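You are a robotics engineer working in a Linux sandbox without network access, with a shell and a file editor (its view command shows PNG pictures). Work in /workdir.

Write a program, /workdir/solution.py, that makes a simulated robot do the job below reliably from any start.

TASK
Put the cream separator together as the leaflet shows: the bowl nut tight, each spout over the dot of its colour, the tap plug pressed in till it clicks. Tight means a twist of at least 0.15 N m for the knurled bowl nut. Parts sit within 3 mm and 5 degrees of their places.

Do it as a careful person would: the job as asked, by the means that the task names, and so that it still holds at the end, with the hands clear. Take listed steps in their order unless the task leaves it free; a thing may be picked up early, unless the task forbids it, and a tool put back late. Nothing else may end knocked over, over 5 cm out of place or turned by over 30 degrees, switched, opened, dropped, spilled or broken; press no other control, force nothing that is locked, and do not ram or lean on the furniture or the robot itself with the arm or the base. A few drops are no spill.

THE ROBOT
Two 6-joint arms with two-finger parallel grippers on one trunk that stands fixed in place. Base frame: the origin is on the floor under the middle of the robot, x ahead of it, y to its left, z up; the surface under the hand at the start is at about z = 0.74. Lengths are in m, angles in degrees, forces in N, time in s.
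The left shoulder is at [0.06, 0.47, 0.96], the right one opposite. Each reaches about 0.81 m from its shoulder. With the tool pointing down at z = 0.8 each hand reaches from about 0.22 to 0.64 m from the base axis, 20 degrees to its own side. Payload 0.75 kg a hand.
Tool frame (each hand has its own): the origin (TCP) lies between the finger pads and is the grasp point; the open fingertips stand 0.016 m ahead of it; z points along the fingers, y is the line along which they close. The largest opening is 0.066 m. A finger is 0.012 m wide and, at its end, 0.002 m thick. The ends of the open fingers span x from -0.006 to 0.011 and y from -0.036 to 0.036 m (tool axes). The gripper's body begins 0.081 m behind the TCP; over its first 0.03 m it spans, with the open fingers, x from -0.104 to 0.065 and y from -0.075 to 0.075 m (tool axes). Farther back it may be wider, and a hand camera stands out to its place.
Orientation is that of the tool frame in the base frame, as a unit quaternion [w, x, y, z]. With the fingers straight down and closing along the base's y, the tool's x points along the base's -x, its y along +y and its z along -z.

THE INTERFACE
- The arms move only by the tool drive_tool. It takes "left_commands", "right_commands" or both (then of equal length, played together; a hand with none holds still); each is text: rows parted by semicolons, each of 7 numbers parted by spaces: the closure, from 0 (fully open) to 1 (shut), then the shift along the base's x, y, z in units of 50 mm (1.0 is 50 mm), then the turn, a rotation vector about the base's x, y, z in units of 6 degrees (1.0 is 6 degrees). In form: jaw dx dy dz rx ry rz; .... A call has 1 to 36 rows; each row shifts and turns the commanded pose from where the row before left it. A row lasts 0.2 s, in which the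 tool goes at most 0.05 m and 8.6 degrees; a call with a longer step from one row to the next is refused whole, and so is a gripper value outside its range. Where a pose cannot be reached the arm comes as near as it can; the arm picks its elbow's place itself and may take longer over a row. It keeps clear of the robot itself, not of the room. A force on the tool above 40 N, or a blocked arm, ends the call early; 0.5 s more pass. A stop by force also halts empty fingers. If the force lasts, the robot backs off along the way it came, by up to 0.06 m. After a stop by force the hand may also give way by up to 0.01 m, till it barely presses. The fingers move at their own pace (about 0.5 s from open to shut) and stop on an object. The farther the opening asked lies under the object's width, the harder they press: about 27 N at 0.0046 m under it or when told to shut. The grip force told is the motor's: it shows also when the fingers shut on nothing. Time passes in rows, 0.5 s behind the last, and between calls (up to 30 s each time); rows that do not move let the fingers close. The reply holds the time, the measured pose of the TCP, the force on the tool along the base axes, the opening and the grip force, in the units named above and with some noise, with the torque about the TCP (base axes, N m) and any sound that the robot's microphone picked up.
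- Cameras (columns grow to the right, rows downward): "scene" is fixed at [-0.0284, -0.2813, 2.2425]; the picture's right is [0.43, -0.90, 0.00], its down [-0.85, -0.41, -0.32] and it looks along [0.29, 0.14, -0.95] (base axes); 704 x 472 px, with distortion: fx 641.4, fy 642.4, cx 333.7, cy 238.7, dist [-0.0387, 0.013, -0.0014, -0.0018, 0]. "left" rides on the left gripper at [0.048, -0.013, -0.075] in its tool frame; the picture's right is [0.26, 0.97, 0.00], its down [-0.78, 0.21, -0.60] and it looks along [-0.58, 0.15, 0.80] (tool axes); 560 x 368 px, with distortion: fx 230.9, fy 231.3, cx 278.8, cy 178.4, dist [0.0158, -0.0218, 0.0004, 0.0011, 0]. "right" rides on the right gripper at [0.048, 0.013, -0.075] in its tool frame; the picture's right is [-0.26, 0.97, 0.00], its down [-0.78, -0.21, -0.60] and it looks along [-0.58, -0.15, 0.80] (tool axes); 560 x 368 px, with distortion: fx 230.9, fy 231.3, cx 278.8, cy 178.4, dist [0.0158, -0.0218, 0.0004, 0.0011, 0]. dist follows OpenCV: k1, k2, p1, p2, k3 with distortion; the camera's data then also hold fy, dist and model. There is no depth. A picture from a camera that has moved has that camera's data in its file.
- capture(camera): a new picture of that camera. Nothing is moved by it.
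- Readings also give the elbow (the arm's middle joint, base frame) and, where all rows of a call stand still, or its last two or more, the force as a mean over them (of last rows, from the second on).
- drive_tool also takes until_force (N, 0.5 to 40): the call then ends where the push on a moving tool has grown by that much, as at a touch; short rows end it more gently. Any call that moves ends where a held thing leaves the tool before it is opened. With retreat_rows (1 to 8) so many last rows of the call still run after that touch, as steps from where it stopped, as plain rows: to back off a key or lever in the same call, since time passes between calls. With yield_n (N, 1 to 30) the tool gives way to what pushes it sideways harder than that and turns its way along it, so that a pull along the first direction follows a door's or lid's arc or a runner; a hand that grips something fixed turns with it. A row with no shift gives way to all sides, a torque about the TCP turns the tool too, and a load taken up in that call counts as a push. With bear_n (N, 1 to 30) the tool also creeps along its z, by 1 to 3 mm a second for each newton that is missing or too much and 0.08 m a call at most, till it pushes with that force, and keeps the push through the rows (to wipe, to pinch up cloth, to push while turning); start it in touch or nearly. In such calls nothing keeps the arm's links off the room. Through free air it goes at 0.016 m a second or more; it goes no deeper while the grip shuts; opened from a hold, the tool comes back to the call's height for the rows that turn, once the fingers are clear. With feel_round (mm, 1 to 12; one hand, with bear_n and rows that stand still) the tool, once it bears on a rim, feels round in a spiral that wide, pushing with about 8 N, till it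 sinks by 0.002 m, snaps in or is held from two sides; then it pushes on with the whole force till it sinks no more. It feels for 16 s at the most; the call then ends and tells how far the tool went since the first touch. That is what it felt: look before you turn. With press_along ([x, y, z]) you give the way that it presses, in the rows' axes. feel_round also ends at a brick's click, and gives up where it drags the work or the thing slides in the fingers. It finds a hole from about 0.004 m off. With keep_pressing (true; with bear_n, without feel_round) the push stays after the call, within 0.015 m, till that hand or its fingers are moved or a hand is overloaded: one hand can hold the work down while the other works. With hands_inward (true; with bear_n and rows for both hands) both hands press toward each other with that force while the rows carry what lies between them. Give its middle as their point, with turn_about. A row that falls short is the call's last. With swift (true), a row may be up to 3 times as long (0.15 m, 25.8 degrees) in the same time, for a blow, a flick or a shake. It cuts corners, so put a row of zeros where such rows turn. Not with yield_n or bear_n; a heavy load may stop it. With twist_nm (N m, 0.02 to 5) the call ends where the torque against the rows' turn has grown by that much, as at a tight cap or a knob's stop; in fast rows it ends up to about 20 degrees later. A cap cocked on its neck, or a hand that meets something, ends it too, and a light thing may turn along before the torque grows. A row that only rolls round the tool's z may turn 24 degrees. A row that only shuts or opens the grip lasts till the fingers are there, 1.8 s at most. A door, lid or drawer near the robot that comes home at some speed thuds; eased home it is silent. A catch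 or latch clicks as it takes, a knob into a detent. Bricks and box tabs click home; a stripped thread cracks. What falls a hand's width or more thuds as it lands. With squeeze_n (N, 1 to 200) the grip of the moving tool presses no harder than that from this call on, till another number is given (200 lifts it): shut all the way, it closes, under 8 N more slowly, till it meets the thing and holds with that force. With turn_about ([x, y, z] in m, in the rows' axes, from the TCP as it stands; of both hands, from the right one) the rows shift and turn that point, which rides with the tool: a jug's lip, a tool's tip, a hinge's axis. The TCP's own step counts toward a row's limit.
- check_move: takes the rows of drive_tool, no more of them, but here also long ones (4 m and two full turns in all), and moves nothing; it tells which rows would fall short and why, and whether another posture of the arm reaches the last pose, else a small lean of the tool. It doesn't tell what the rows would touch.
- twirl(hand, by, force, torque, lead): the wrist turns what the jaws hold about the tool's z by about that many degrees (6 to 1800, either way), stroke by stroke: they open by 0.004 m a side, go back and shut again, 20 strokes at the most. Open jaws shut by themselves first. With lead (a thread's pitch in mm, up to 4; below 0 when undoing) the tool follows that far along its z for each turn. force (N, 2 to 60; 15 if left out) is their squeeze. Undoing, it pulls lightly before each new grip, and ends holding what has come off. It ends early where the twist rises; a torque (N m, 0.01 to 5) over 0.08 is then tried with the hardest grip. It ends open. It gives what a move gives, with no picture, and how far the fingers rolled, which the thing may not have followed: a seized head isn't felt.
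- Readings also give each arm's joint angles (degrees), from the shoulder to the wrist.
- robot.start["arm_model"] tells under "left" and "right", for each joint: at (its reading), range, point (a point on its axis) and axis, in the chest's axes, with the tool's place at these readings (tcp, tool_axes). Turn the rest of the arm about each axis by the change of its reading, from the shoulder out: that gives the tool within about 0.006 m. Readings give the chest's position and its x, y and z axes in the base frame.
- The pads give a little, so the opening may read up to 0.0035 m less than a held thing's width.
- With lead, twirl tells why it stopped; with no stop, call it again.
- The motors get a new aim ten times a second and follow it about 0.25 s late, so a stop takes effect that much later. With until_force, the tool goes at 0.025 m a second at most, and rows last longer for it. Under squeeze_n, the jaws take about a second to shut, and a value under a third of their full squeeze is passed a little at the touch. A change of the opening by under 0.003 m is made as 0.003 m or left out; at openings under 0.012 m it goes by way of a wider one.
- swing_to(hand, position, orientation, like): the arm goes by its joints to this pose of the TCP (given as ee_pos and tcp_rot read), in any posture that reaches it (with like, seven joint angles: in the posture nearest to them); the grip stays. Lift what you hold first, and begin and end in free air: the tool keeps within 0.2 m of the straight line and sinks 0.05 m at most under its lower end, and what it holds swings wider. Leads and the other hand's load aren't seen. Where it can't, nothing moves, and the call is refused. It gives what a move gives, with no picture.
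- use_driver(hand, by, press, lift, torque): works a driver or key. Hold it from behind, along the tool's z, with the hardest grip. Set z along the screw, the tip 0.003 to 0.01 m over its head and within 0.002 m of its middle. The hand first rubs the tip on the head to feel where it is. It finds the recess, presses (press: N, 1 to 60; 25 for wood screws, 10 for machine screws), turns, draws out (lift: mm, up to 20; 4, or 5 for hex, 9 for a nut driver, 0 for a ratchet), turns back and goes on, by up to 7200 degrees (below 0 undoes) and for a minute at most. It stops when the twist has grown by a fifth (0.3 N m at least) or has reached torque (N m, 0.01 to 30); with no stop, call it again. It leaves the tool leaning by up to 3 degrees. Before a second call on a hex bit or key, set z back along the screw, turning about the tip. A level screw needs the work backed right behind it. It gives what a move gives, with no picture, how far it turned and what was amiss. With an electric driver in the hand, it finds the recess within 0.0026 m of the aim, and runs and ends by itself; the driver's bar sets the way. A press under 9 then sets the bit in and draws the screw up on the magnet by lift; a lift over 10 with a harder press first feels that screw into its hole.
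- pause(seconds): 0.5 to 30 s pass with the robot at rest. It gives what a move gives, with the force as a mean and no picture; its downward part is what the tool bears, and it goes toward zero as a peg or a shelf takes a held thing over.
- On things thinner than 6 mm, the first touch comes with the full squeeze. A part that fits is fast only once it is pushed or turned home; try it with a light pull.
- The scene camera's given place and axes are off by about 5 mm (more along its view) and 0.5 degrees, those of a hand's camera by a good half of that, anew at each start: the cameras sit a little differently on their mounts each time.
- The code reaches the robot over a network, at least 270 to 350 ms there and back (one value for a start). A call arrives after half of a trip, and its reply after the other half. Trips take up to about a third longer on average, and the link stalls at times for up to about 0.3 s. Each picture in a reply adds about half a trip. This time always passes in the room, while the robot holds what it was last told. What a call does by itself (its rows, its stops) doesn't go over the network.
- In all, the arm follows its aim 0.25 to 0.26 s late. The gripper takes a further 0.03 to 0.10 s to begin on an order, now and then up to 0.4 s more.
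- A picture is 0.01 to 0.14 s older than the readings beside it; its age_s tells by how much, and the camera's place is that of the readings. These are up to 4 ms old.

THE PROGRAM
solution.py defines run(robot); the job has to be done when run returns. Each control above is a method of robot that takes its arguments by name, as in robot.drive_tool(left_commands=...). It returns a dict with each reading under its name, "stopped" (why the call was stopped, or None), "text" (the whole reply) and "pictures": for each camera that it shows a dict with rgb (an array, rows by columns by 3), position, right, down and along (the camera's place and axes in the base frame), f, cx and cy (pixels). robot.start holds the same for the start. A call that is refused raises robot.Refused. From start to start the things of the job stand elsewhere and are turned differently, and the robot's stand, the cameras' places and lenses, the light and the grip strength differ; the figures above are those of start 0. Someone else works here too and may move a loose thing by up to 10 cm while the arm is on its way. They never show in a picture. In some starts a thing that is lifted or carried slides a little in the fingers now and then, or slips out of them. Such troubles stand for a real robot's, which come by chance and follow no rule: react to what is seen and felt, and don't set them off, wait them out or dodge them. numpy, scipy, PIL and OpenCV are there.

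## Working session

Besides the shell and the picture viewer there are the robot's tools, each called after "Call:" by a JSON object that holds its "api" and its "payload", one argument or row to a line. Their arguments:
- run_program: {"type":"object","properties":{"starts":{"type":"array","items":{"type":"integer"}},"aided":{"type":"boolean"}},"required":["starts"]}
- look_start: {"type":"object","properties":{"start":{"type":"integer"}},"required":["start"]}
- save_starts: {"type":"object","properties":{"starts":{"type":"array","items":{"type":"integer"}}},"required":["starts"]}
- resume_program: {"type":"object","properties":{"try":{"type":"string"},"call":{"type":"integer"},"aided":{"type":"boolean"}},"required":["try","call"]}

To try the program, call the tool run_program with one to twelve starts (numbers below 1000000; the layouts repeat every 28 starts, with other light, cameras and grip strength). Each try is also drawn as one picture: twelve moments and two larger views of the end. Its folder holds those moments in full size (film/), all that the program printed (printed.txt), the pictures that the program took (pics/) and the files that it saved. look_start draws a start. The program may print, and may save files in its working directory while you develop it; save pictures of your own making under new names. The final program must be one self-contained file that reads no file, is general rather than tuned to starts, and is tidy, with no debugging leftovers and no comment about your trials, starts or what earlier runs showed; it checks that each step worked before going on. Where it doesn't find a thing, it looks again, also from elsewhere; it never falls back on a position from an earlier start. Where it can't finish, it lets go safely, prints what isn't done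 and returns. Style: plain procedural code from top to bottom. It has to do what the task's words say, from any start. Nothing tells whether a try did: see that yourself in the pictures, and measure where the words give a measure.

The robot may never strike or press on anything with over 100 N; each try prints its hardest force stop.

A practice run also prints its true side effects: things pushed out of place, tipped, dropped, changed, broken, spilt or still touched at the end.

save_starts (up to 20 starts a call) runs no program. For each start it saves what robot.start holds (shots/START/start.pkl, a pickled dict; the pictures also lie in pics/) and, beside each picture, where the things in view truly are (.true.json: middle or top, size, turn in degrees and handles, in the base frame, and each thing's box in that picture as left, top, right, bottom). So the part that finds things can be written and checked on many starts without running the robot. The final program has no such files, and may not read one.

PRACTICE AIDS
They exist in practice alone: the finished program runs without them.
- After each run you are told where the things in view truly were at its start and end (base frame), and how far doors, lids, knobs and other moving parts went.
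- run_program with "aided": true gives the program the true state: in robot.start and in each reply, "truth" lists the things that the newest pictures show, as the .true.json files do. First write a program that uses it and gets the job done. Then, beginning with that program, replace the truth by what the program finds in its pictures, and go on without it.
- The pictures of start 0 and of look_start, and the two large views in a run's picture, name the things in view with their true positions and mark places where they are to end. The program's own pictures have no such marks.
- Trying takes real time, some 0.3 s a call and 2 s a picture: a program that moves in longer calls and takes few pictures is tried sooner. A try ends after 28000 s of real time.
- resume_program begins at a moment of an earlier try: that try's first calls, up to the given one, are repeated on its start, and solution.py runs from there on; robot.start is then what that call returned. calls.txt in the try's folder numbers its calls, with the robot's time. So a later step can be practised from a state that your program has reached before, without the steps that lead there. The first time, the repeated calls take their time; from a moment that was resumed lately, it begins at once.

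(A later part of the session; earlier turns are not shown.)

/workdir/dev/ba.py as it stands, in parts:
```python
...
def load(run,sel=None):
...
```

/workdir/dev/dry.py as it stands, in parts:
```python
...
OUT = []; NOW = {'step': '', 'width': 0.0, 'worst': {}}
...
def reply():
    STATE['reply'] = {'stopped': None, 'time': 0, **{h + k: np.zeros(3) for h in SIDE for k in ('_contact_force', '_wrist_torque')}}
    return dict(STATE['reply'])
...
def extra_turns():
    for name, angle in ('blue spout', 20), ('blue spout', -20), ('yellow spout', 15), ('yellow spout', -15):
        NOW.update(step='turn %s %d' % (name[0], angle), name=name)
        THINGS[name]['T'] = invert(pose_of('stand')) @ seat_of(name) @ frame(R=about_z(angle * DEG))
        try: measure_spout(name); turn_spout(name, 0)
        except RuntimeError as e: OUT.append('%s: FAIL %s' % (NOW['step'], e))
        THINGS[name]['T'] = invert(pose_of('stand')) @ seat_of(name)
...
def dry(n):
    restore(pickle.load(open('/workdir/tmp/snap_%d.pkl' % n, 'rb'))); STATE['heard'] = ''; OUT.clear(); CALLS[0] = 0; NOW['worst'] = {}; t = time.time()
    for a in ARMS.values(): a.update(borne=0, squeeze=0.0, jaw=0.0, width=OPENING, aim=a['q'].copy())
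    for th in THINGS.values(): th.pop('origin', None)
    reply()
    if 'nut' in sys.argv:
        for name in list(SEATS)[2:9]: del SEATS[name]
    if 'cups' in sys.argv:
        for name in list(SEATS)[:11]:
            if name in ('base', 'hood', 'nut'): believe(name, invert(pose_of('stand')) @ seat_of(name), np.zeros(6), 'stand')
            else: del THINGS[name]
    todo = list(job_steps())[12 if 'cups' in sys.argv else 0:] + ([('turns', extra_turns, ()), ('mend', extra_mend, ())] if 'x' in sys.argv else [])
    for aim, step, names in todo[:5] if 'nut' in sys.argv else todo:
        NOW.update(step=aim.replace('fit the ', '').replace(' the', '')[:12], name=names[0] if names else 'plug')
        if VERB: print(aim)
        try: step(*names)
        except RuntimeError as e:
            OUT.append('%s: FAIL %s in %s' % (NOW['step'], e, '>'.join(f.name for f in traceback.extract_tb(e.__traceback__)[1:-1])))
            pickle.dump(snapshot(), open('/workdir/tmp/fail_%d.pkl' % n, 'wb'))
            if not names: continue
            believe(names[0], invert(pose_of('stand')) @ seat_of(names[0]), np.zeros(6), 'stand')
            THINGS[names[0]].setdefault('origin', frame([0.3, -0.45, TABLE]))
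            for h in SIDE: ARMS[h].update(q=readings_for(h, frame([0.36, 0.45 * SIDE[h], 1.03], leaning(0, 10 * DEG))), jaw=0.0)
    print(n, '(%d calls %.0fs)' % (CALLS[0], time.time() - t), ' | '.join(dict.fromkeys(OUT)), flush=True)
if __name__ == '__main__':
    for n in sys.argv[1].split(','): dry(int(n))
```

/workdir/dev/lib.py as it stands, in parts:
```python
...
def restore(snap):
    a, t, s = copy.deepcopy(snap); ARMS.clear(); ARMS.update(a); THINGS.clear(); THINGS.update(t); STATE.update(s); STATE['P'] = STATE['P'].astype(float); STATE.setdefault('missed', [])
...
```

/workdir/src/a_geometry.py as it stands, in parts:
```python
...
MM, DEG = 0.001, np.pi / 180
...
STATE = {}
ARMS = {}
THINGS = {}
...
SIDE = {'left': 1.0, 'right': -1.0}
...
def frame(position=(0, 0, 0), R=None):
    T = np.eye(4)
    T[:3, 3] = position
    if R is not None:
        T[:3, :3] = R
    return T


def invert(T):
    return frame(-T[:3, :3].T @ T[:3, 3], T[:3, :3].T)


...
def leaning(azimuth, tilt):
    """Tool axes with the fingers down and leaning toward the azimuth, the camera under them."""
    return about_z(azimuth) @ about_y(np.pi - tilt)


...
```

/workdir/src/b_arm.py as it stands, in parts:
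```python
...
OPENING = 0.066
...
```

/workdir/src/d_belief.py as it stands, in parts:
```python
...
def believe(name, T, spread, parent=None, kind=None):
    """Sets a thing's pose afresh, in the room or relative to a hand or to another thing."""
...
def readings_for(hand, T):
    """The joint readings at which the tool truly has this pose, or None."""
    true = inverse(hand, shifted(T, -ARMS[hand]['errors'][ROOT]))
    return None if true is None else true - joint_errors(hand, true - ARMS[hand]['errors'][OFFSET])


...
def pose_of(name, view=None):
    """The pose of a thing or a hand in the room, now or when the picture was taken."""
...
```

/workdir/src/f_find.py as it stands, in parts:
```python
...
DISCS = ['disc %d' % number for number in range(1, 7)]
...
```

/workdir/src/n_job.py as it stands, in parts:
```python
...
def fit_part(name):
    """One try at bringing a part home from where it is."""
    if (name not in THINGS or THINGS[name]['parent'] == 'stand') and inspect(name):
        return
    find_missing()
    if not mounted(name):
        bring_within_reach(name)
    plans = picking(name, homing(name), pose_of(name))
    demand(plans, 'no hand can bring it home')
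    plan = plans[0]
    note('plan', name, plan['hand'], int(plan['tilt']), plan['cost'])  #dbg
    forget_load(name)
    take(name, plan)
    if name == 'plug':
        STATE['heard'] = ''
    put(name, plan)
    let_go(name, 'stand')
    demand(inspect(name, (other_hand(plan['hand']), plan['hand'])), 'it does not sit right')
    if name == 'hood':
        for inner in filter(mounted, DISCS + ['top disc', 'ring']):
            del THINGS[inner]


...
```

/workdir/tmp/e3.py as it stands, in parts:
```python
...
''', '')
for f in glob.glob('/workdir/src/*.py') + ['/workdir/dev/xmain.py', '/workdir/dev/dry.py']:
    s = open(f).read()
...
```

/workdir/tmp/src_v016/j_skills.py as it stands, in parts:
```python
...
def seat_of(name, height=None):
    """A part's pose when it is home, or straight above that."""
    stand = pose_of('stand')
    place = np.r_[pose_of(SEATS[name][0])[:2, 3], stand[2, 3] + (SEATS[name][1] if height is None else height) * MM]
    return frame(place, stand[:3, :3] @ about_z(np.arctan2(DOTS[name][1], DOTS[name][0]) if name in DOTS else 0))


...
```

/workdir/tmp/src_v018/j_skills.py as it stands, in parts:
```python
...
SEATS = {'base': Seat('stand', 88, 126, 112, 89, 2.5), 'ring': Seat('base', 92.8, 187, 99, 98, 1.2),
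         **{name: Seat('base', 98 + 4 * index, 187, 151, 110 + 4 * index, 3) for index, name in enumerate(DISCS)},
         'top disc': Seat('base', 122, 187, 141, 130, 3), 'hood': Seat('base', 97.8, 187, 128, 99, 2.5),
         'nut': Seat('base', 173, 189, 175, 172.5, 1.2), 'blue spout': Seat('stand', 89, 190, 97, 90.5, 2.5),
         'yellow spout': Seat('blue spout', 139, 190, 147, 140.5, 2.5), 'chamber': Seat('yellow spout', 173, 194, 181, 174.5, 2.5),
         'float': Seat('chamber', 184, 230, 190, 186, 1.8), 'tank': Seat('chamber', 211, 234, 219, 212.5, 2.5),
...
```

```bash
cd /workdir; cat > dev/dry2.py <<'E'
# dry2.py "n,n": guarded turns and the slide on a finished machine
src = open('/workdir/dev/dry.py').read().split("if __name__ == '__main__':")[0]; exec(src)
def take_readings(r): pass
_touch = touch_plug
def touch_plug(hands, busy=()):
    h = _touch(hands, busy)
    if not h: OUT.append(NOW['step'] + ': NO KEEPER')
    return h
def dry2(n):
    restore(pickle.load(open('/workdir/tmp/snap_%d.pkl' % n, 'rb'))); STATE['heard'] = ''; OUT.clear(); NOW['worst'] = {}; t = time.time()
    STATE['robot'] = types.SimpleNamespace(pause=lambda **k: None)
    for a in ARMS.values(): a.update(borne=0, squeeze=0.0, jaw=0.0, width=OPENING, aim=a['q'].copy())
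    reply()
    for name in SEATS:
        believe(name, invert(pose_of('stand')) @ seat_of(name), np.zeros(6), 'stand')
    for name in DISCS + ['top disc', 'ring']: del THINGS[name]
    for h in SIDE: ARMS[h].update(q=readings_for(h, frame([0.36, 0.45 * SIDE[h], 1.03], leaning(0, 10 * DEG))), jaw=0.0)
    extra_turns()
    print(n, np.round(pose_of('stand')[:2, 3], 2), '(%.0fs)' % (time.time() - t), ' | '.join(x for x in dict.fromkeys(OUT) if 'watch' not in x), flush=True)
for n in sys.argv[1].split(','): dry2(int(n))
E
export OMP_NUM_THREADS=1; (python dev/dry2.py 0,2,4,6,8,10,12,14,16,18,20,22,24,26 > tmp/d1.txt 2>&1) & (python dev/dry2.py 1,3,5,7,9,11,13,15,17,19,21,23,25,27 > tmp/d2.txt 2>&1); wait; cut -c1-420 tmp/d1.txt tmp/d2.txt
```

```text
0 [ 0.4  -0.11] (3s) 
2 [ 0.46 -0.05] (3s) 
4 [ 0.41 -0.1 ] (3s) 
6 [ 0.41 -0.05] (3s) 
8 [ 0.46 -0.16] (2s) turn y 15: NO KEEPER | turn y -15: NO KEEPER
10 [ 0.41 -0.11] (3s) 
12 [ 0.4  -0.11] (3s) 
14 [ 0.41 -0.  ] (3s) 
16 [ 0.46 -0.05] (3s) 
18 [0.4 0.1] (3s) 
20 [ 0.46 -0.  ] (2s) 
22 [ 0.41 -0.1 ] (3s) 
24 [ 0.36 -0.15] (3s) 
26 [ 0.45 -0.05] (2s) 
1 [ 0.4 -0.1] (3s) 
3 [ 0.4 -0.1] (3s) 
5 [ 0.45 -0.16] (3s) press with left 7.4 60.0
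7 [ 0.36 -0.05] (3s) 
9 [ 0.41 -0.05] (3s) 
11 [ 0.4  -0.09] (3s) 
13 [ 0.41 -0.06] (3s) 
15 [ 0.35 -0.1 ] (3s) 
17 [ 0.45 -0.15] (3s) 
19 [ 0.41 -0.05] (3s) 
21 [ 0.42 -0.06] (3s) 
23 [ 0.51 -0.1 ] (3s) 
25 [ 0.36 -0.11] (3s) 
27 [ 0.4  -0.15] (3s) 
```

```bash
cd /workdir; python dev/t82.py press 2>&1 | cut -c1-150 | awk '{print}' | tail -62; sed -n 200,296p src/f_find.py; grep -n "def loose_spread" -A8 src/*.py; grep -n "def spread_of" -A5 src/*.py
```

```text
/027_start28 right 0.68 20.00   F 17 drift max 1.8 1.5 1.6 1.8 0.8                  blue  -5.6 yellow  -0.7 DONE pr
/027_start32 right 0.72 20.00   F 17 drift max 3.4 1.4 2.6 3.3 3.4                  blue  -0.1 yellow  +0.3 DONE pr
/027_start36 right 0.75 20.00   F  9 drift max 1.9 1.0 1.9                          blue  +0.3 yellow  +0.0 DONE pr
/027_start38 right 0.69 20.00   F 25 drift max 6.5 3.1 4.8 5.4 5.9 6.5 6.0          blue  -1.7 yellow  -0.4 DONE pr
/027_start41 right 0.97 30.00   F 45 drift max 8.2 2.0 3.2 3.6 4.6 5.2 5.3 5.8 6.2 6.4 7.3 8.2 blue  +0.9 yellow  +0.4 DONE pr
/027_start46 left 0.71 20.00    F 17 drift max 3.0 1.8 1.9 2.6 3.0                  blue  +0.3 yellow  +0.0 DONE pr
/027_start51 right 1.21 30.00   F 13 drift max 4.1 2.6 4.1 4.1                      blue  +0.1 yellow  +0.3 DONE pr
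/027_start52 right 0.52 20.00   F 21 drift max 4.6 1.6 2.4 4.2 4.6 4.3              blue  +7.6 yellow  -9.8 DONE pr
/027_start54 right 1.24 30.00   F 13 drift max 3.4 2.1 2.8 3.4                      blue  -0.2 yellow  +0.5 DONE pr
/027_start55 right 0.59 20.00   F 57 drift max 31.3 2.6 7.9 9.8 10.9 14.6 15.1 16.2 19.9 21.2 25.4 25.8 27.8 29.0 31.3 blue +65.7 yellow  +nan TROUBLE
/028_start29 right 0.72 20.00   F  9 drift max 2.5 1.5 2.5                          blue +29.4 yellow +19.1 DONE pr
/028_start34 right 0.99 30.00   F 21 drift max 3.9 0.7 2.1 3.6 3.9 2.1              blue  +0.3 yellow  +0.3 DONE pr
/028_start37 right 0.98 30.00   F 25 drift max 3.1 1.6 2.8 3.1 2.8 1.8 1.1          blue  +0.7 yellow  +0.4 DONE pr
/028_start39 right 0.74 20.00   F 25 drift max 2.9 1.3 1.8 2.9 2.5 2.2 0.4          blue +14.7 yellow +13.4 DONE pr
/028_start44 right 1.30 30.00   F 17 drift max 3.9 2.1 3.6 3.9 1.5                  blue  +3.1 yellow  -0.5 DONE pr
/028_start47 right 1.01 30.00   F 29 drift max 2.5 2.5 1.8 2.5 2.1 2.0 2.1 1.1      blue  +1.0 yellow  +0.4 DONE pr
/028_start51 right 1.28 30.00   F  9 drift max 1.8 0.3 1.8                          blue  +0.3 yellow  -0.3 DONE pr
/028_start55 right 0.57 20.00   F 17 drift max 3.6 1.9 2.3 3.6 0.6                  blue -15.0 yellow -22.0 TROUBLE
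/029_start28 right 0.69 20.00   F 13 drift max 1.7 0.7 1.2 1.7                      blue  +nan yellow  +8.7 DONE pr
/029_start29 right 0.71 20.00   F  5 drift max 1.2 1.2                              blue  +nan yellow  -2.1 DONE pr
/029_start30 right 1.30 30.00   F 21 drift max 3.7 0.9 2.4 3.2 3.7 0.8              blue  +nan yellow  +0.2 DONE pr
/029_start31 right 0.74 20.00   F 17 drift max 2.5 1.7 2.0 2.5 0.7                  blue  +nan yellow  -1.7 DONE pr
/029_start36 right 0.74 20.00   F 13 drift max 2.2 1.0 2.2 1.7                      blue  +nan yellow  -2.4 DONE pr
/029_start38 right 0.70 20.00   F 29 drift max 3.1 1.4 1.3 2.7 3.1 2.1 2.6 0.6      blue  +nan yellow +49.3 DONE pr
/031_start28 right 0.69 20.00   F 17 drift max 2.4 0.9 2.3 2.4 1.2                  blue  -0.7 yellow  +0.6 DONE pr
/031_start33 right 0.71 20.00   F 13 drift max 1.6 1.5 1.6 0.9                      blue  +0.4 yellow  +0.1 DONE pr
/031_start35 right 0.82 20.00   F 13 drift max 2.5 1.4 2.5 1.8                      blue  +0.3 yellow  +0.5 DONE pr
/031_start39 right 0.72 20.00   F 25 drift max 3.3 0.4 1.1 2.5 2.9 3.3 0.6          blue  +0.4 yellow  +0.5 DONE pr
/031_start40 right 0.70 20.00   F 17 drift max 3.7 1.7 2.2 3.7 0.9                  blue  +0.0 yellow  -0.1 DONE pr
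/031_start41 right 0.97 30.00   F 25 drift max 3.0 1.8 2.5 2.3 2.8 3.0 0.4          blue  +0.7 yellow  +1.0 DONE pr
/031_start45 right 0.71 20.00   F 29 drift max 2.6 1.1 1.2 2.5 2.6 2.5 2.3 1.5      blue  +0.1 yellow  +0.5 DONE pr
/031_start52 right 0.52 20.00   F 25 drift max 3.8 0.5 2.0 2.4 3.8 3.7 1.2          blue  +0.4 yellow  +1.1 DONE pr
/031_start53 right 0.57 20.00   F  9 drift max 1.7 0.5 1.7                          blue  -1.3 yellow  +1.2 DONE pr
/031_start55 right 0.58 20.00   F 17 drift max 2.1 1.8 1.7 2.1 1.2                  blue  +0.1 yellow  +2.2 DONE pr
/032_start56 right 0.69 20.00   F 17 drift max 2.1 1.9 2.0 2.1 0.7                  blue  +0.3 yellow  +0.9 DONE pr
/032_start60 right 0.73 20.00   F 25 drift max 3.7 0.8 1.9 3.7 2.2 1.9 2.1          blue  +0.3 yellow  +0.6 DONE pr
/032_start61 right 0.70 20.00   F 17 drift max 3.3 0.6 1.8 3.3 1.0                  blue  +0.2 yellow  +0.3 DONE pr
/032_start63 right 0.82 20.00   F 25 drift max 2.3 2.3 1.9 1.7 1.9 2.1 2.0          blue  -1.4 yellow  -0.3 DONE pr
/032_start66 right 0.70 20.00   F 21 drift max 3.8 1.6 2.2 3.8 3.3 0.1              blue  +0.4 yellow  -0.1 DONE pr
/032_start69 right 0.96 30.00   F 13 drift max 2.4 1.1 1.8 2.4                      blue  +1.2 yellow  +0.2 DONE pr
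/032_start80 right 0.52 20.00   F  9 drift max 1.5 0.9 1.5                          blue  -1.4 yellow  +0.1 DONE pr
/032_start81 right 0.57 20.00   F 13 drift max 1.8 1.6 1.7 1.8                      blue  +0.4 yellow  +0.5 DONE pr
/032_start82 right 1.26 30.00   F 13 drift max 2.9 1.5 2.9 2.2                      blue  +0.0 yellow  -0.2 DONE pr
033_start100 right 1.30 30.00   F 25 drift max 4.6 1.6 1.5 3.4 4.6 4.6 3.4          blue  +0.3 yellow  +0.0 DONE pr
033_start102 left 0.72 20.00    F  9 drift max 1.5 1.5 1.3                          blue  +9.2 yellow  +8.0 DONE pr
033_start103 right 1.00 30.00   F 17 drift max 2.4 0.5 1.1 2.4 2.4                  blue  +0.5 yellow  +0.4 DONE pr
033_start104 left 1.58 40.00    F  5 drift max 0.7 0.7                              blue  -0.4 yellow  +0.5 DONE pr
/033_start86 right 1.36 30.00   F 13 drift max 2.2 0.3 1.3 2.2                      blue  -0.2 yellow  +0.4 DONE pr
/033_start87 right 0.73 20.00   F 21 drift max 2.9 0.8 2.1 2.9 2.4 0.8              blue  +0.1 yellow  +0.2 DONE pr
/033_start90 right 0.98 30.00   F  9 drift max 2.1 1.0 2.1                          blue  -0.5 yellow  +0.3 DONE pr
/033_start93 right 0.96 30.00   F 13 drift max 3.1 0.3 2.0 3.1                      blue  +0.5 yellow  +0.4 DONE pr
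/033_start95 right 0.73 20.00   F  9 drift max 1.6 1.6 1.4                          blue  +0.9 yellow  +0.3 DONE pr
/033_start98 left 1.39 40.00    F  9 drift max 1.9 1.2 1.9                          blue -23.5 yellow -27.4 DONE pr
/033_start99 right 0.57 20.00   F 17 drift max 2.3 1.1 2.3 2.2 0.8                  blue  +0.3 yellow  +0.1 DONE pr
034_start100 right 1.32 30.00   F 25 drift max 4.3 2.1 2.6 3.9 4.3 4.1 1.0          blue  +0.5 yellow  +0.0 DONE pr
/034_start50 right 0.76 20.00   F  9 drift max 1.5 0.9 1.5                          blue  +0.7 yellow  -0.1 DONE pr
/034_start51 right 1.28 30.00   F 13 drift max 3.0 2.4 3.0 1.1                      blue  -0.2 yellow  +0.1 DONE pr
/034_start64 right 0.74 20.00   F 21 drift max 3.3 0.8 1.6 2.9 3.3 1.8              blue -14.8 yellow -18.5 TROUBLE
/034_start81 right 0.57 20.00   F 13 drift max 2.1 2.1 2.1 1.1                      blue  +0.0 yellow  +0.5 DONE pr
    shares = coloured.reshape(len(yaws), -1).sum(1) / (free.reshape(len(yaws), -1).sum(1) + 3)
    shares = np.convolve(shares, [0.1, 0.25, 0.3, 0.25, 0.1], 'same')
    return yaws[shares.argmax()], shares.max()


def footprint(name):
    """Where a thing's middle is, and how far round that nothing else can stand."""
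    kind = THINGS[name]['kind']
    if kind == 'plug':
        return carry(pose_of(name), 41 * MM * UP), 8 * MM
    return pose_of(name)[:3, 3], SHAPES[kind][0]['outline'][:, 0].max()


def crowded(name):
    centre, radius = footprint(name)
    others = [footprint(other) for other in THINGS if other != name and known(other) and THINGS[other]['parent'] is None]
    return any(np.linalg.norm((centre - middle)[:2]) < 0.8 * (radius + size) for middle, size in others)


def loose_spread(kind, sideways, disturbed=False):
    """How far a thing may be from where it is supposed to stand."""
    if kind == 'plug':
        return spread_of(sideways, 0.7, 1.2, 8)
    yaw = 3 if kind in DOTS else 0
    return spread_of(sideways, 4, 4, yaw) if disturbed else spread_of(sideways, 0.5 if kind in RACK_LEVEL else 0.2, 0.3, yaw)


def likeness(view, name, limit):
    """How well a picture shows a thing near where it is believed to be, as [(merit, view, fit)]; [] if it would not show."""
    let_wander(view['hand'], view['q'])
    fit = fit_pose(view, name, limit=limit)
    if fit is None or fit['shown'] < 0.27:
        return []
    colour = min(tint_share(view, name, fit['T']) / 0.35, 1)
    return [(fit['quality'] * min(fit['shown'] + 0.55, 1) * colour * (fit['surprise'] < 30), view, fit)]


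def witnesses(views, name):
    """The pictures that were taken near a thing, the nearest first."""
    distances = [np.linalg.norm(camera_pose(view)[:3, 3] - pose_of(name)[:3, 3]) for view in views]
    return [views[index] for index in np.argsort(distances) if distances[index] < 0.48]


def try_candidate(views, name, T, view, disturbed):
    """How well the pictures agree that a thing stands at this pose, the pose made better, and the best view with its fit."""
    kind = THINGS[name]['kind']
    believe(name, T, loose_spread(kind, 30, disturbed))
    if crowded(name):
        return None
    if name in DOTS:
        yaw, sureness = pipe_yaw(view, name, T, 184)
        believe(name, T @ frame(R=about_z(yaw)), loose_spread(kind, 30, disturbed))
        if sureness < 0.35:
            return None
    sightings = likeness(view, name, 5)
    if not sightings or sightings[0][0] < 0.4:
        return 0, T, None, None
    step = STATE['P'] @ predict(view, name)[1].T @ sightings[0][2]['pull']
    T = nudged(THINGS[name]['T'], step[THINGS[name]['slot']])
    believe(name, T, loose_spread(kind, 2, disturbed))
    for other in witnesses(views, name):
        if other is not view and len(sightings) < 4:
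            sightings += likeness(other, name, 60)
    merits = sorted(merit for merit, _, _ in sightings)[-3:]
    _, view, fit = max(sightings, key=lambda sighting: sighting[0] + 0.2 * sighting[2]['shown'] + 0.05 * (sighting[1] is view))
    return (sum(merits) + 0.2) / (len(merits) + 0.5), T, view, fit


def find(views, name, least, disturbed=False):
    """Searches the pictures for a thing, or the newest of them for one that is not where it should be."""
    thing, candidates = THINGS[name], []
    kind, last = thing['kind'], pose_of(name)
    levels = {RACK_LEVEL.get(kind, 0.0)} | ({0.0} if disturbed else set())
    for view, level in itertools.product(views[-1:] if disturbed else views, levels):
        candidates += [(score, T, view) for score, T in upright_candidates(view, kind, level) if score > 0.07]
    tried = []
    for _, T, view in sorted(candidates, key=lambda candidate: -candidate[0]):
        repeats = [merit for merit, other, _, _ in tried if np.linalg.norm(other[:3, 3] - T[:3, 3]) < 0.015]
        result = None if len(repeats) > 3 or any(repeats) else try_candidate(views, name, T, view, disturbed)
        if result:
            tried.append(result)
            if result[0] > 0.7 or len(tried) == 24:
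                break
    merit, T, view, fit = max(tried, key=lambda trial: trial[0], default=(0, None, None, None))
    record('find', name, [(round(t[0], 2), t[1][:2, 3].round(3)) for t in tried])  #dbg
    believe(name, T if merit > least else last, loose_spread(kind, 30, disturbed))
    thing['lost'] = merit <= least
    if merit > least:
        let_wander(view['hand'], view['q'])
        absorb(view, name, fit)
        for other in witnesses(views, name):
            if other is not view:
                let_wander(other['hand'], other['q'])
                track(other, name, 0.5)
    return merit > least


src/f_find.py:219:def loose_spread(kind, sideways, disturbed=False):
src/f_find.py-220-    """How far a thing may be from where it is supposed to stand."""
src/f_find.py-221-    if kind == 'plug':
src/f_find.py-222-        return spread_of(sideways, 0.7, 1.2, 8)
src/f_find.py-223-    yaw = 3 if kind in DOTS else 0
src/f_find.py-224-    return spread_of(sideways, 4, 4, yaw) if disturbed else spread_of(sideways, 0.5 if kind in RACK_LEVEL else 0.2, 0.3, yaw)
src/f_find.py-225-
src/f_find.py-226-
src/f_find.py-227-def likeness(view, name, limit):
src/d_belief.py:16:def spread_of(sideways, upward, tilt, yaw=0.0):
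src/d_belief.py-17-    return np.array([sideways * MM, sideways * MM, upward * MM, tilt * DEG, tilt * DEG, yaw * DEG])
src/d_belief.py-18-
src/d_belief.py-19-
src/d_belief.py-20-def believe(name, T, spread, parent=None, kind=None):
src/d_belief.py-21-    """Sets a thing's pose afresh, in the room or relative to a hand or to another thing."""
```

```bash
cd /workdir; python - <<'P'
import pickle,glob,re,os
import numpy as np
for d in sorted(glob.glob('runs/028_*')+glob.glob('runs/029_*')+glob.glob('runs/03*_*')):
    f=d+'/notes.pkl'
    if not os.path.exists(f): continue
    T=[e[2] for e in pickle.load(open(f,'rb'))]
    if not any(t.startswith('turn spout') for t in T): continue
    out=[]; on=False
    for t in T:
        if t.startswith('turn spout'):
            w=t.split(); out.append('\n    TURN %s %s %s>%s p%s:'%(w[2][0],w[4][0],w[5],w[6],w[7])); on=True
        elif t.startswith('turned') and on:
            v=t.split('[')[1].strip(']').split(); out.append('%s%s'%(t[7],v[3]))
        elif t.startswith('TROUBLE') and on: out.append('!!'+t[8:60])
        elif t.startswith('DONE') and on: out.append('|'+t[5:22]); on=False
        elif t.startswith('press with'): out.append('\n    (press)')
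    print(d[-12:],' '.join(out)[:1100])
P
```

```text
/028_start29 
    (press) 
    TURN b l 29.06>0.00 p3.81: b28.9 b3.8 b-1. b-1.3 y-0.5 |set the spouts ov
/028_start36 
    TURN y r 3.64>0.00 p6.77: y3.7 y0.5 y-2.1 b-3.1 y-1.7 |set the spouts ov
/028_start39 
    (press) 
    TURN b l 12.73>-0.66 p3.81: b13.3 b3.8 b-0.1 !!set_spouts () a cup has jumped out of its seat  b-0.9 y-2. !!set_spouts () the chamber is nowhere to be seen  b-1.3 y-3.5 !!set_spouts () the chamber is nowhere to be seen  b-1.4 !!set_spouts () a part is no longer where it was  b-1.4 !!set_spouts () the chamber is nowhere to be seen  b0.1 !!set_spouts () the chamber is nowhere to be seen 
/028_start55 
    (press) 
    TURN b l 6.66>0.00 p3.81: b6.8 b4.2 b0.1 b-0.8 y-11.4 
    TURN y r -11.35>0.00 p-3.81: y-11.3 y-2.5 !!set_spouts () a cup has jumped out of its seat  b25.9 y14. y14.7 y4.7 y-1.4 b27.8 y-1.6 
    TURN b l 26.50>0.00 p6.77: b1.4 b0.8 y-26. 
    TURN y r -26.03>-11.03 p-3.81: y-26.2 y-13.8 y-10.9 b4.7 y-10.8 
    TURN b l 4.39>0.00 p6.77: b4.5 b2. b-0.2 b-0. y-15.1 
    TURN y r -15.10>0.00 p-3.81: y-15. y-3.2 y-0.2 b0.3 y0.1 |set the spouts ov
/031_start53 
    (press) 
    TURN b l -3.05>0.00 p-3.81: b-1.8 b-2. b-0.8 b-1.2 !!set_spouts () the pipe of the yellow spout does not  b-1.2 y1.6 |set the spouts ov
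033_start102 
    (press) 
    TURN b l 9.79>0.65 p3.81: b9.3 b2.9 b0.5 b0.5 y0.4 |set_spouts
/033_start98 
    (press) 
    TURN b l -24.04>1.24 p-3.81: b-24.1 b-3.7 b1.4 b1.7 y-3.1 |set_spouts
034_start100 
    (press) 
    TURN b l -14.01>-0.69 p-3.81: b-14. b-4.9 b-1.6 b-0.7 y-1. |centre the cups a
/034_start50 
    TURN b l 3.72>0.00 p6.77: b-0.3 b0. |set the spouts ov 
    (press)
/034_start64 
    (press) 
    TURN b l -15.03>1.80 p-3.81: b-15.2 b-2.7 b2. b2.8 y-3.9 
    TURN y r -3.87>0.00 p-6.77: y-4.1 y-0.7 b1.1 y4.8 
    TURN y r 4.78>0.00 p3.81: y4.9 y3. y-8.5 !!true_up () a cup has jumped out of its seat  b7.8 y-7.6 b7.5 y-10.5 
    TURN b l 7.49>0.00 p3.81: b7.7 b3.9 b-0.2 b-0.9 y-17.4 
    TURN y r -17.45>0.00 p-3.81: y-17.6 y-2.1 !!true_up () a cup has jumped out of its seat  b84.4 !!true_up () a part is no longer where it was  !!true_up () a part is no longer where it was  b84.3 b84.3 !!true_up () the tank is nowhere to be seen  b84.4 b84.1 !!true_up () the tank is nowhere to be seen  b84.5 b84.4 !!true_up () the tank is nowhere to be seen  b84.1 b84. !!true_up () the tank is nowhere to be seen 
/034_start73 
    TURN y r -9.74>0.00 p-6.77: y-9.7 y-0.3 b38.5 y8. 
    TURN b r 38.59>0.00 p6.77: b37.9 b0.1 !!set_spouts () a cup has jumped out of its seat  b-1.4 !!set_spouts () the yellow spout is nowhere to be seen b-1.1 !!set_spouts () the yellow spout is nowhere to be seen b-1.3 !!set_spouts () the yellow spout is nowhere to be seen b-1.3 !!set_spouts () the yellow spout is nowhere to be seen b-1.3 !!set_spouts () the yellow spout is nowhere to be seen b-1.2 !!set_spouts () the yellow spout is nowhere to be seen b-1.2 !!set_spouts () the yellow spout is nowhere to be seen
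```

```bash
cd /workdir; python - <<'P'
L=[l.split() for l in open('runs/035_start51/calls.txt') if l.split()[0].isdigit()]
t={int(l[0]):float(l[1]) for l in L}; k={int(l[0]):l[3][0] for l in L}
for p in [i for i in k if k[i]=='p']:
    print(p,' '.join('%s%.1f'%(k[i],t[i]-t[i-1]) for i in range(p-22,p+1)))
P
sed -n 1,76p src/b_arm.py
```

```text
238 d2.7 d2.4 d1.5 d1.5 d1.5 d1.4 c0.6 d6.7 c0.4 d8.4 d2.1 c0.4 d2.7 d2.1 d1.5 d1.7 c0.3 d3.4 d4.5 c0.3 d2.3 d2.5 p3.9
262 d1.7 d3.7 c0.3 d3.4 c0.3 d5.3 c0.3 d8.7 d5.3 c0.5 d2.6 d1.5 d1.5 d1.7 c0.4 d3.2 d3.7 c0.3 d2.3 c0.3 d2.3 d2.7 p3.8
284 p3.8 c0.4 d1.7 d3.4 c0.4 d3.1 c0.4 d4.0 c0.4 d3.3 d4.2 c0.4 d2.8 d2.0 d1.6 d1.6 c0.3 d3.1 d3.8 c0.4 d2.1 d2.7 p3.9
308 d2.0 d5.4 c0.4 d5.0 c0.4 d5.3 c0.4 d3.5 d5.3 c0.3 d2.8 d2.3 d1.4 d1.7 c0.4 d3.1 d2.7 c0.4 d2.5 c0.3 d2.2 d2.7 p3.9
351 d1.4 d1.6 c0.5 c0.7 d5.3 c0.4 c1.0 c1.2 c0.8 d3.8 d5.3 c0.4 d2.6 d2.0 d1.5 d1.7 c0.3 d3.0 d2.1 c0.6 d2.0 d2.4 p3.9
398 c0.6 c0.8 d4.2 c0.4 c1.0 c1.4 c0.8 d3.3 d4.1 c0.4 d2.8 d2.2 d1.5 d1.7 c0.4 d3.4 d3.0 c0.4 d2.1 c0.4 d2.3 d2.5 p3.9
420 p3.9 c0.4 d1.6 d5.8 c0.4 d5.0 c0.4 d4.2 c0.4 d3.5 d4.1 c0.3 d2.8 d2.1 d1.4 d1.7 c0.4 d3.1 d3.4 c0.4 d2.1 d2.7 p3.8
442 p3.8 c0.4 d1.6 d5.5 c0.5 d4.9 c0.5 d4.3 c0.4 d3.3 d4.2 c0.4 d2.7 d2.3 d1.4 d1.7 c0.4 d3.1 d2.3 c0.3 d2.1 d2.8 p3.8
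466 d1.7 d5.3 c0.4 d5.0 c0.3 d4.3 c0.3 d6.8 d5.2 c0.4 d2.5 d1.4 d1.6 d1.7 c0.4 d3.0 d2.5 c0.3 d2.1 c0.3 d2.3 d2.4 p3.9
495 c0.8 c0.9 d9.1 c0.4 d7.0 c0.4 d4.1 d5.3 c0.4 d2.7 d1.2 d2.3 d1.5 d1.9 c0.4 d3.2 d3.3 c0.4 d2.2 c0.5 d2.5 d2.4 p3.9
518 c0.5 d1.8 d3.8 c0.4 d6.3 c0.4 c0.8 d3.5 d4.9 c0.3 d2.5 d2.3 d1.5 d1.9 c0.3 d3.2 d3.3 c0.4 d2.2 c0.4 d2.1 d2.8 p3.9
539 d2.8 p3.9 c0.4 d1.8 d3.2 c0.4 d4.8 c0.4 c0.8 d3.4 d7.3 c0.3 d2.8 d2.1 d1.5 d1.7 c0.3 d3.4 d2.4 c0.4 d2.1 d2.7 p3.8
565 c0.3 d6.9 c0.4 d4.2 c0.4 d3.4 d4.3 c0.6 d2.7 d2.0 d1.5 d1.9 c0.4 d3.4 d2.2 c0.4 d2.3 c0.3 d2.2 c0.3 d2.2 d2.7 p3.8
608 d1.5 d1.5 c0.6 c1.9 d5.4 c0.3 c1.0 c1.2 c0.9 d8.5 d5.0 c0.5 d2.7 d2.3 d1.4 d1.8 c0.3 d3.3 d2.0 c0.4 d2.0 d2.7 p3.9
635 d7.1 c0.4 d5.3 c0.4 c1.0 c1.4 c1.1 d3.8 d5.4 c0.3 d2.8 d2.1 d1.6 d1.7 c0.4 d3.0 d3.3 c0.4 d2.2 c0.4 d2.4 d2.6 p4.0
659 d1.9 d3.1 c0.4 d4.8 c0.4 c0.8 d2.9 d5.3 c0.3 d2.8 d1.2 d1.4 d1.5 d1.7 c0.4 d3.1 d2.9 c0.4 d2.3 c0.5 d2.3 d2.5 p3.9
691 d1.2 d2.2 c0.4 d6.6 c0.4 d5.4 c0.4 d3.7 d5.3 c0.4 d2.7 d2.1 d1.6 d1.7 c0.3 d3.1 d2.9 c0.5 d2.3 c0.4 d2.2 d2.8 p3.8
716 d7.6 c0.4 d6.8 c0.3 d5.6 c0.4 d8.8 d1.9 d5.3 c0.3 d2.5 d2.1 d1.4 d1.8 c0.4 d3.2 d2.9 c0.3 d2.3 c0.3 d2.3 d2.7 p3.8
776 d1.4 d1.5 d1.5 c0.6 c0.7 d4.1 c0.3 d5.9 d5.3 c0.4 d2.5 d2.3 d1.5 d1.9 c0.3 d3.3 d2.4 c0.4 d2.1 c0.4 d2.6 d2.5 p3.8
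# ---------------------------------------------------------------- moving the arms

OPENING = 0.066
STICK = np.array([0.03, 0.10, 0.05, 0.08, 0.08, 0.15]) * DEG
STIFFNESS = np.array([100, 400, 430, 12, 57, 11.5])


def demand(condition, trouble):
    if not condition:
        raise RuntimeError(trouble)


def take_readings(reply):
    for hand, arm in ARMS.items():
        q = np.delete(reply[hand + '_joint angles'], 2) * DEG
        q[[0, 3, 5]] *= -SIDE[hand]
        tcp = forward(hand, q)[:3, 3]
        J = jacobian(hand, q, tcp)[:3]
        arm['q'] = q + J.T @ np.linalg.solve(J @ J.T + 0.03 * np.eye(3), reply[hand + '_ee_pos'] - tcp)
        arm['width'] = reply[hand + '_gripper_width']
        arm['squeeze'] = reply[hand + '_grip_force']  #dbg
        arm['borne'] = reply[hand + '_contact_force'][2]
    STATE['heard'] += reply.get('heard') or ''
    STATE['reply'] = reply  #dbg
    record('reply', dict({k: v for k, v in reply.items() if k not in ('pictures', 'truth', 'arm_model', 'text')}, call=CALLS[0], true=brief(reply.get('truth'))), {h: (a['q'], a.get('aim'), a.get('way')) for h, a in ARMS.items()})  #dbg
    return reply


def lead(hand, q, way):
    """How far each motor's aim lies from its joint while that moves this way, by sag and friction."""
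    load = gravity_levers(hand, q)
    friction = np.array([0.14, 0.40 + 0.95 * abs(load[1]), 0.42, 0.14, 0.22, 0.14])
    return (way * friction - load * [0, 1.6, 0.45, 0.3, 0.35, 0]) * DEG


def send(hand, aims, **options):
    """Plays motor aims, one row each; a step too long for a row is split. A stop brings both arms to rest."""
    arm, rows = ARMS[hand], []
    last = forward(hand, arm['aim'])
    for aim in aims:
        pose = forward(hand, aim)
        step = difference(pose, last)
        count = int(max(np.linalg.norm(step[:3]) / 0.049, np.linalg.norm(step[3:]) / (8.5 * DEG))) + 1
        row = np.r_[arm['jaw'], step[:3] / 0.05 / count, step[3:] / (6 * DEG) / count]
        rows += [' '.join('%.5f' % value for value in row)] * count
        last, arm['aim'] = pose, aim
    for first in range(0, len(rows), 36):
        reply = take_readings(STATE['robot'].drive_tool(**{hand + '_commands': '; '.join(rows[first:first + 36])}, **options))
        if reply['stopped']:
            for stopped, arm in ARMS.items():
                arm.update(way=np.zeros(6), aim=arm['q'] + lead(stopped, arm['q'], np.zeros(6)))
            break
    return reply


def follow(hand, path, rest=1, free=True, **options):
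    """Leads the joints along a path. A move in free air also shows where the aim has drifted to."""
    arm = ARMS[hand]
    held, aim, way, aims = arm['q'], arm['aim'], arm['way'], []
    moved, trust = np.zeros(6, bool), min(0.3 + np.abs(path[-1] - held).max() / (40 * DEG), 0.7)
    for q in path:
        moving = np.abs(q - held) > STICK
        new_way = np.where(moving, np.sign(q - held), way)
        ahead = lead(hand, q, new_way)
        if not aims and new_way[1] != way[1]:
            aims.append(np.where(moving, held + ahead, aim))
        held, aim, way = np.where(moving, q, held), np.where(moving, q + ahead, aim), new_way
        moved |= moving
        aims.append(aim)
    arm['way'] = way
    reply = send(hand, aims + [aim] * rest, **options)
    if free and not reply['stopped']:
        arm['aim'] = arm['aim'] + trust * moved * (arm['q'] - held)
    return reply
```

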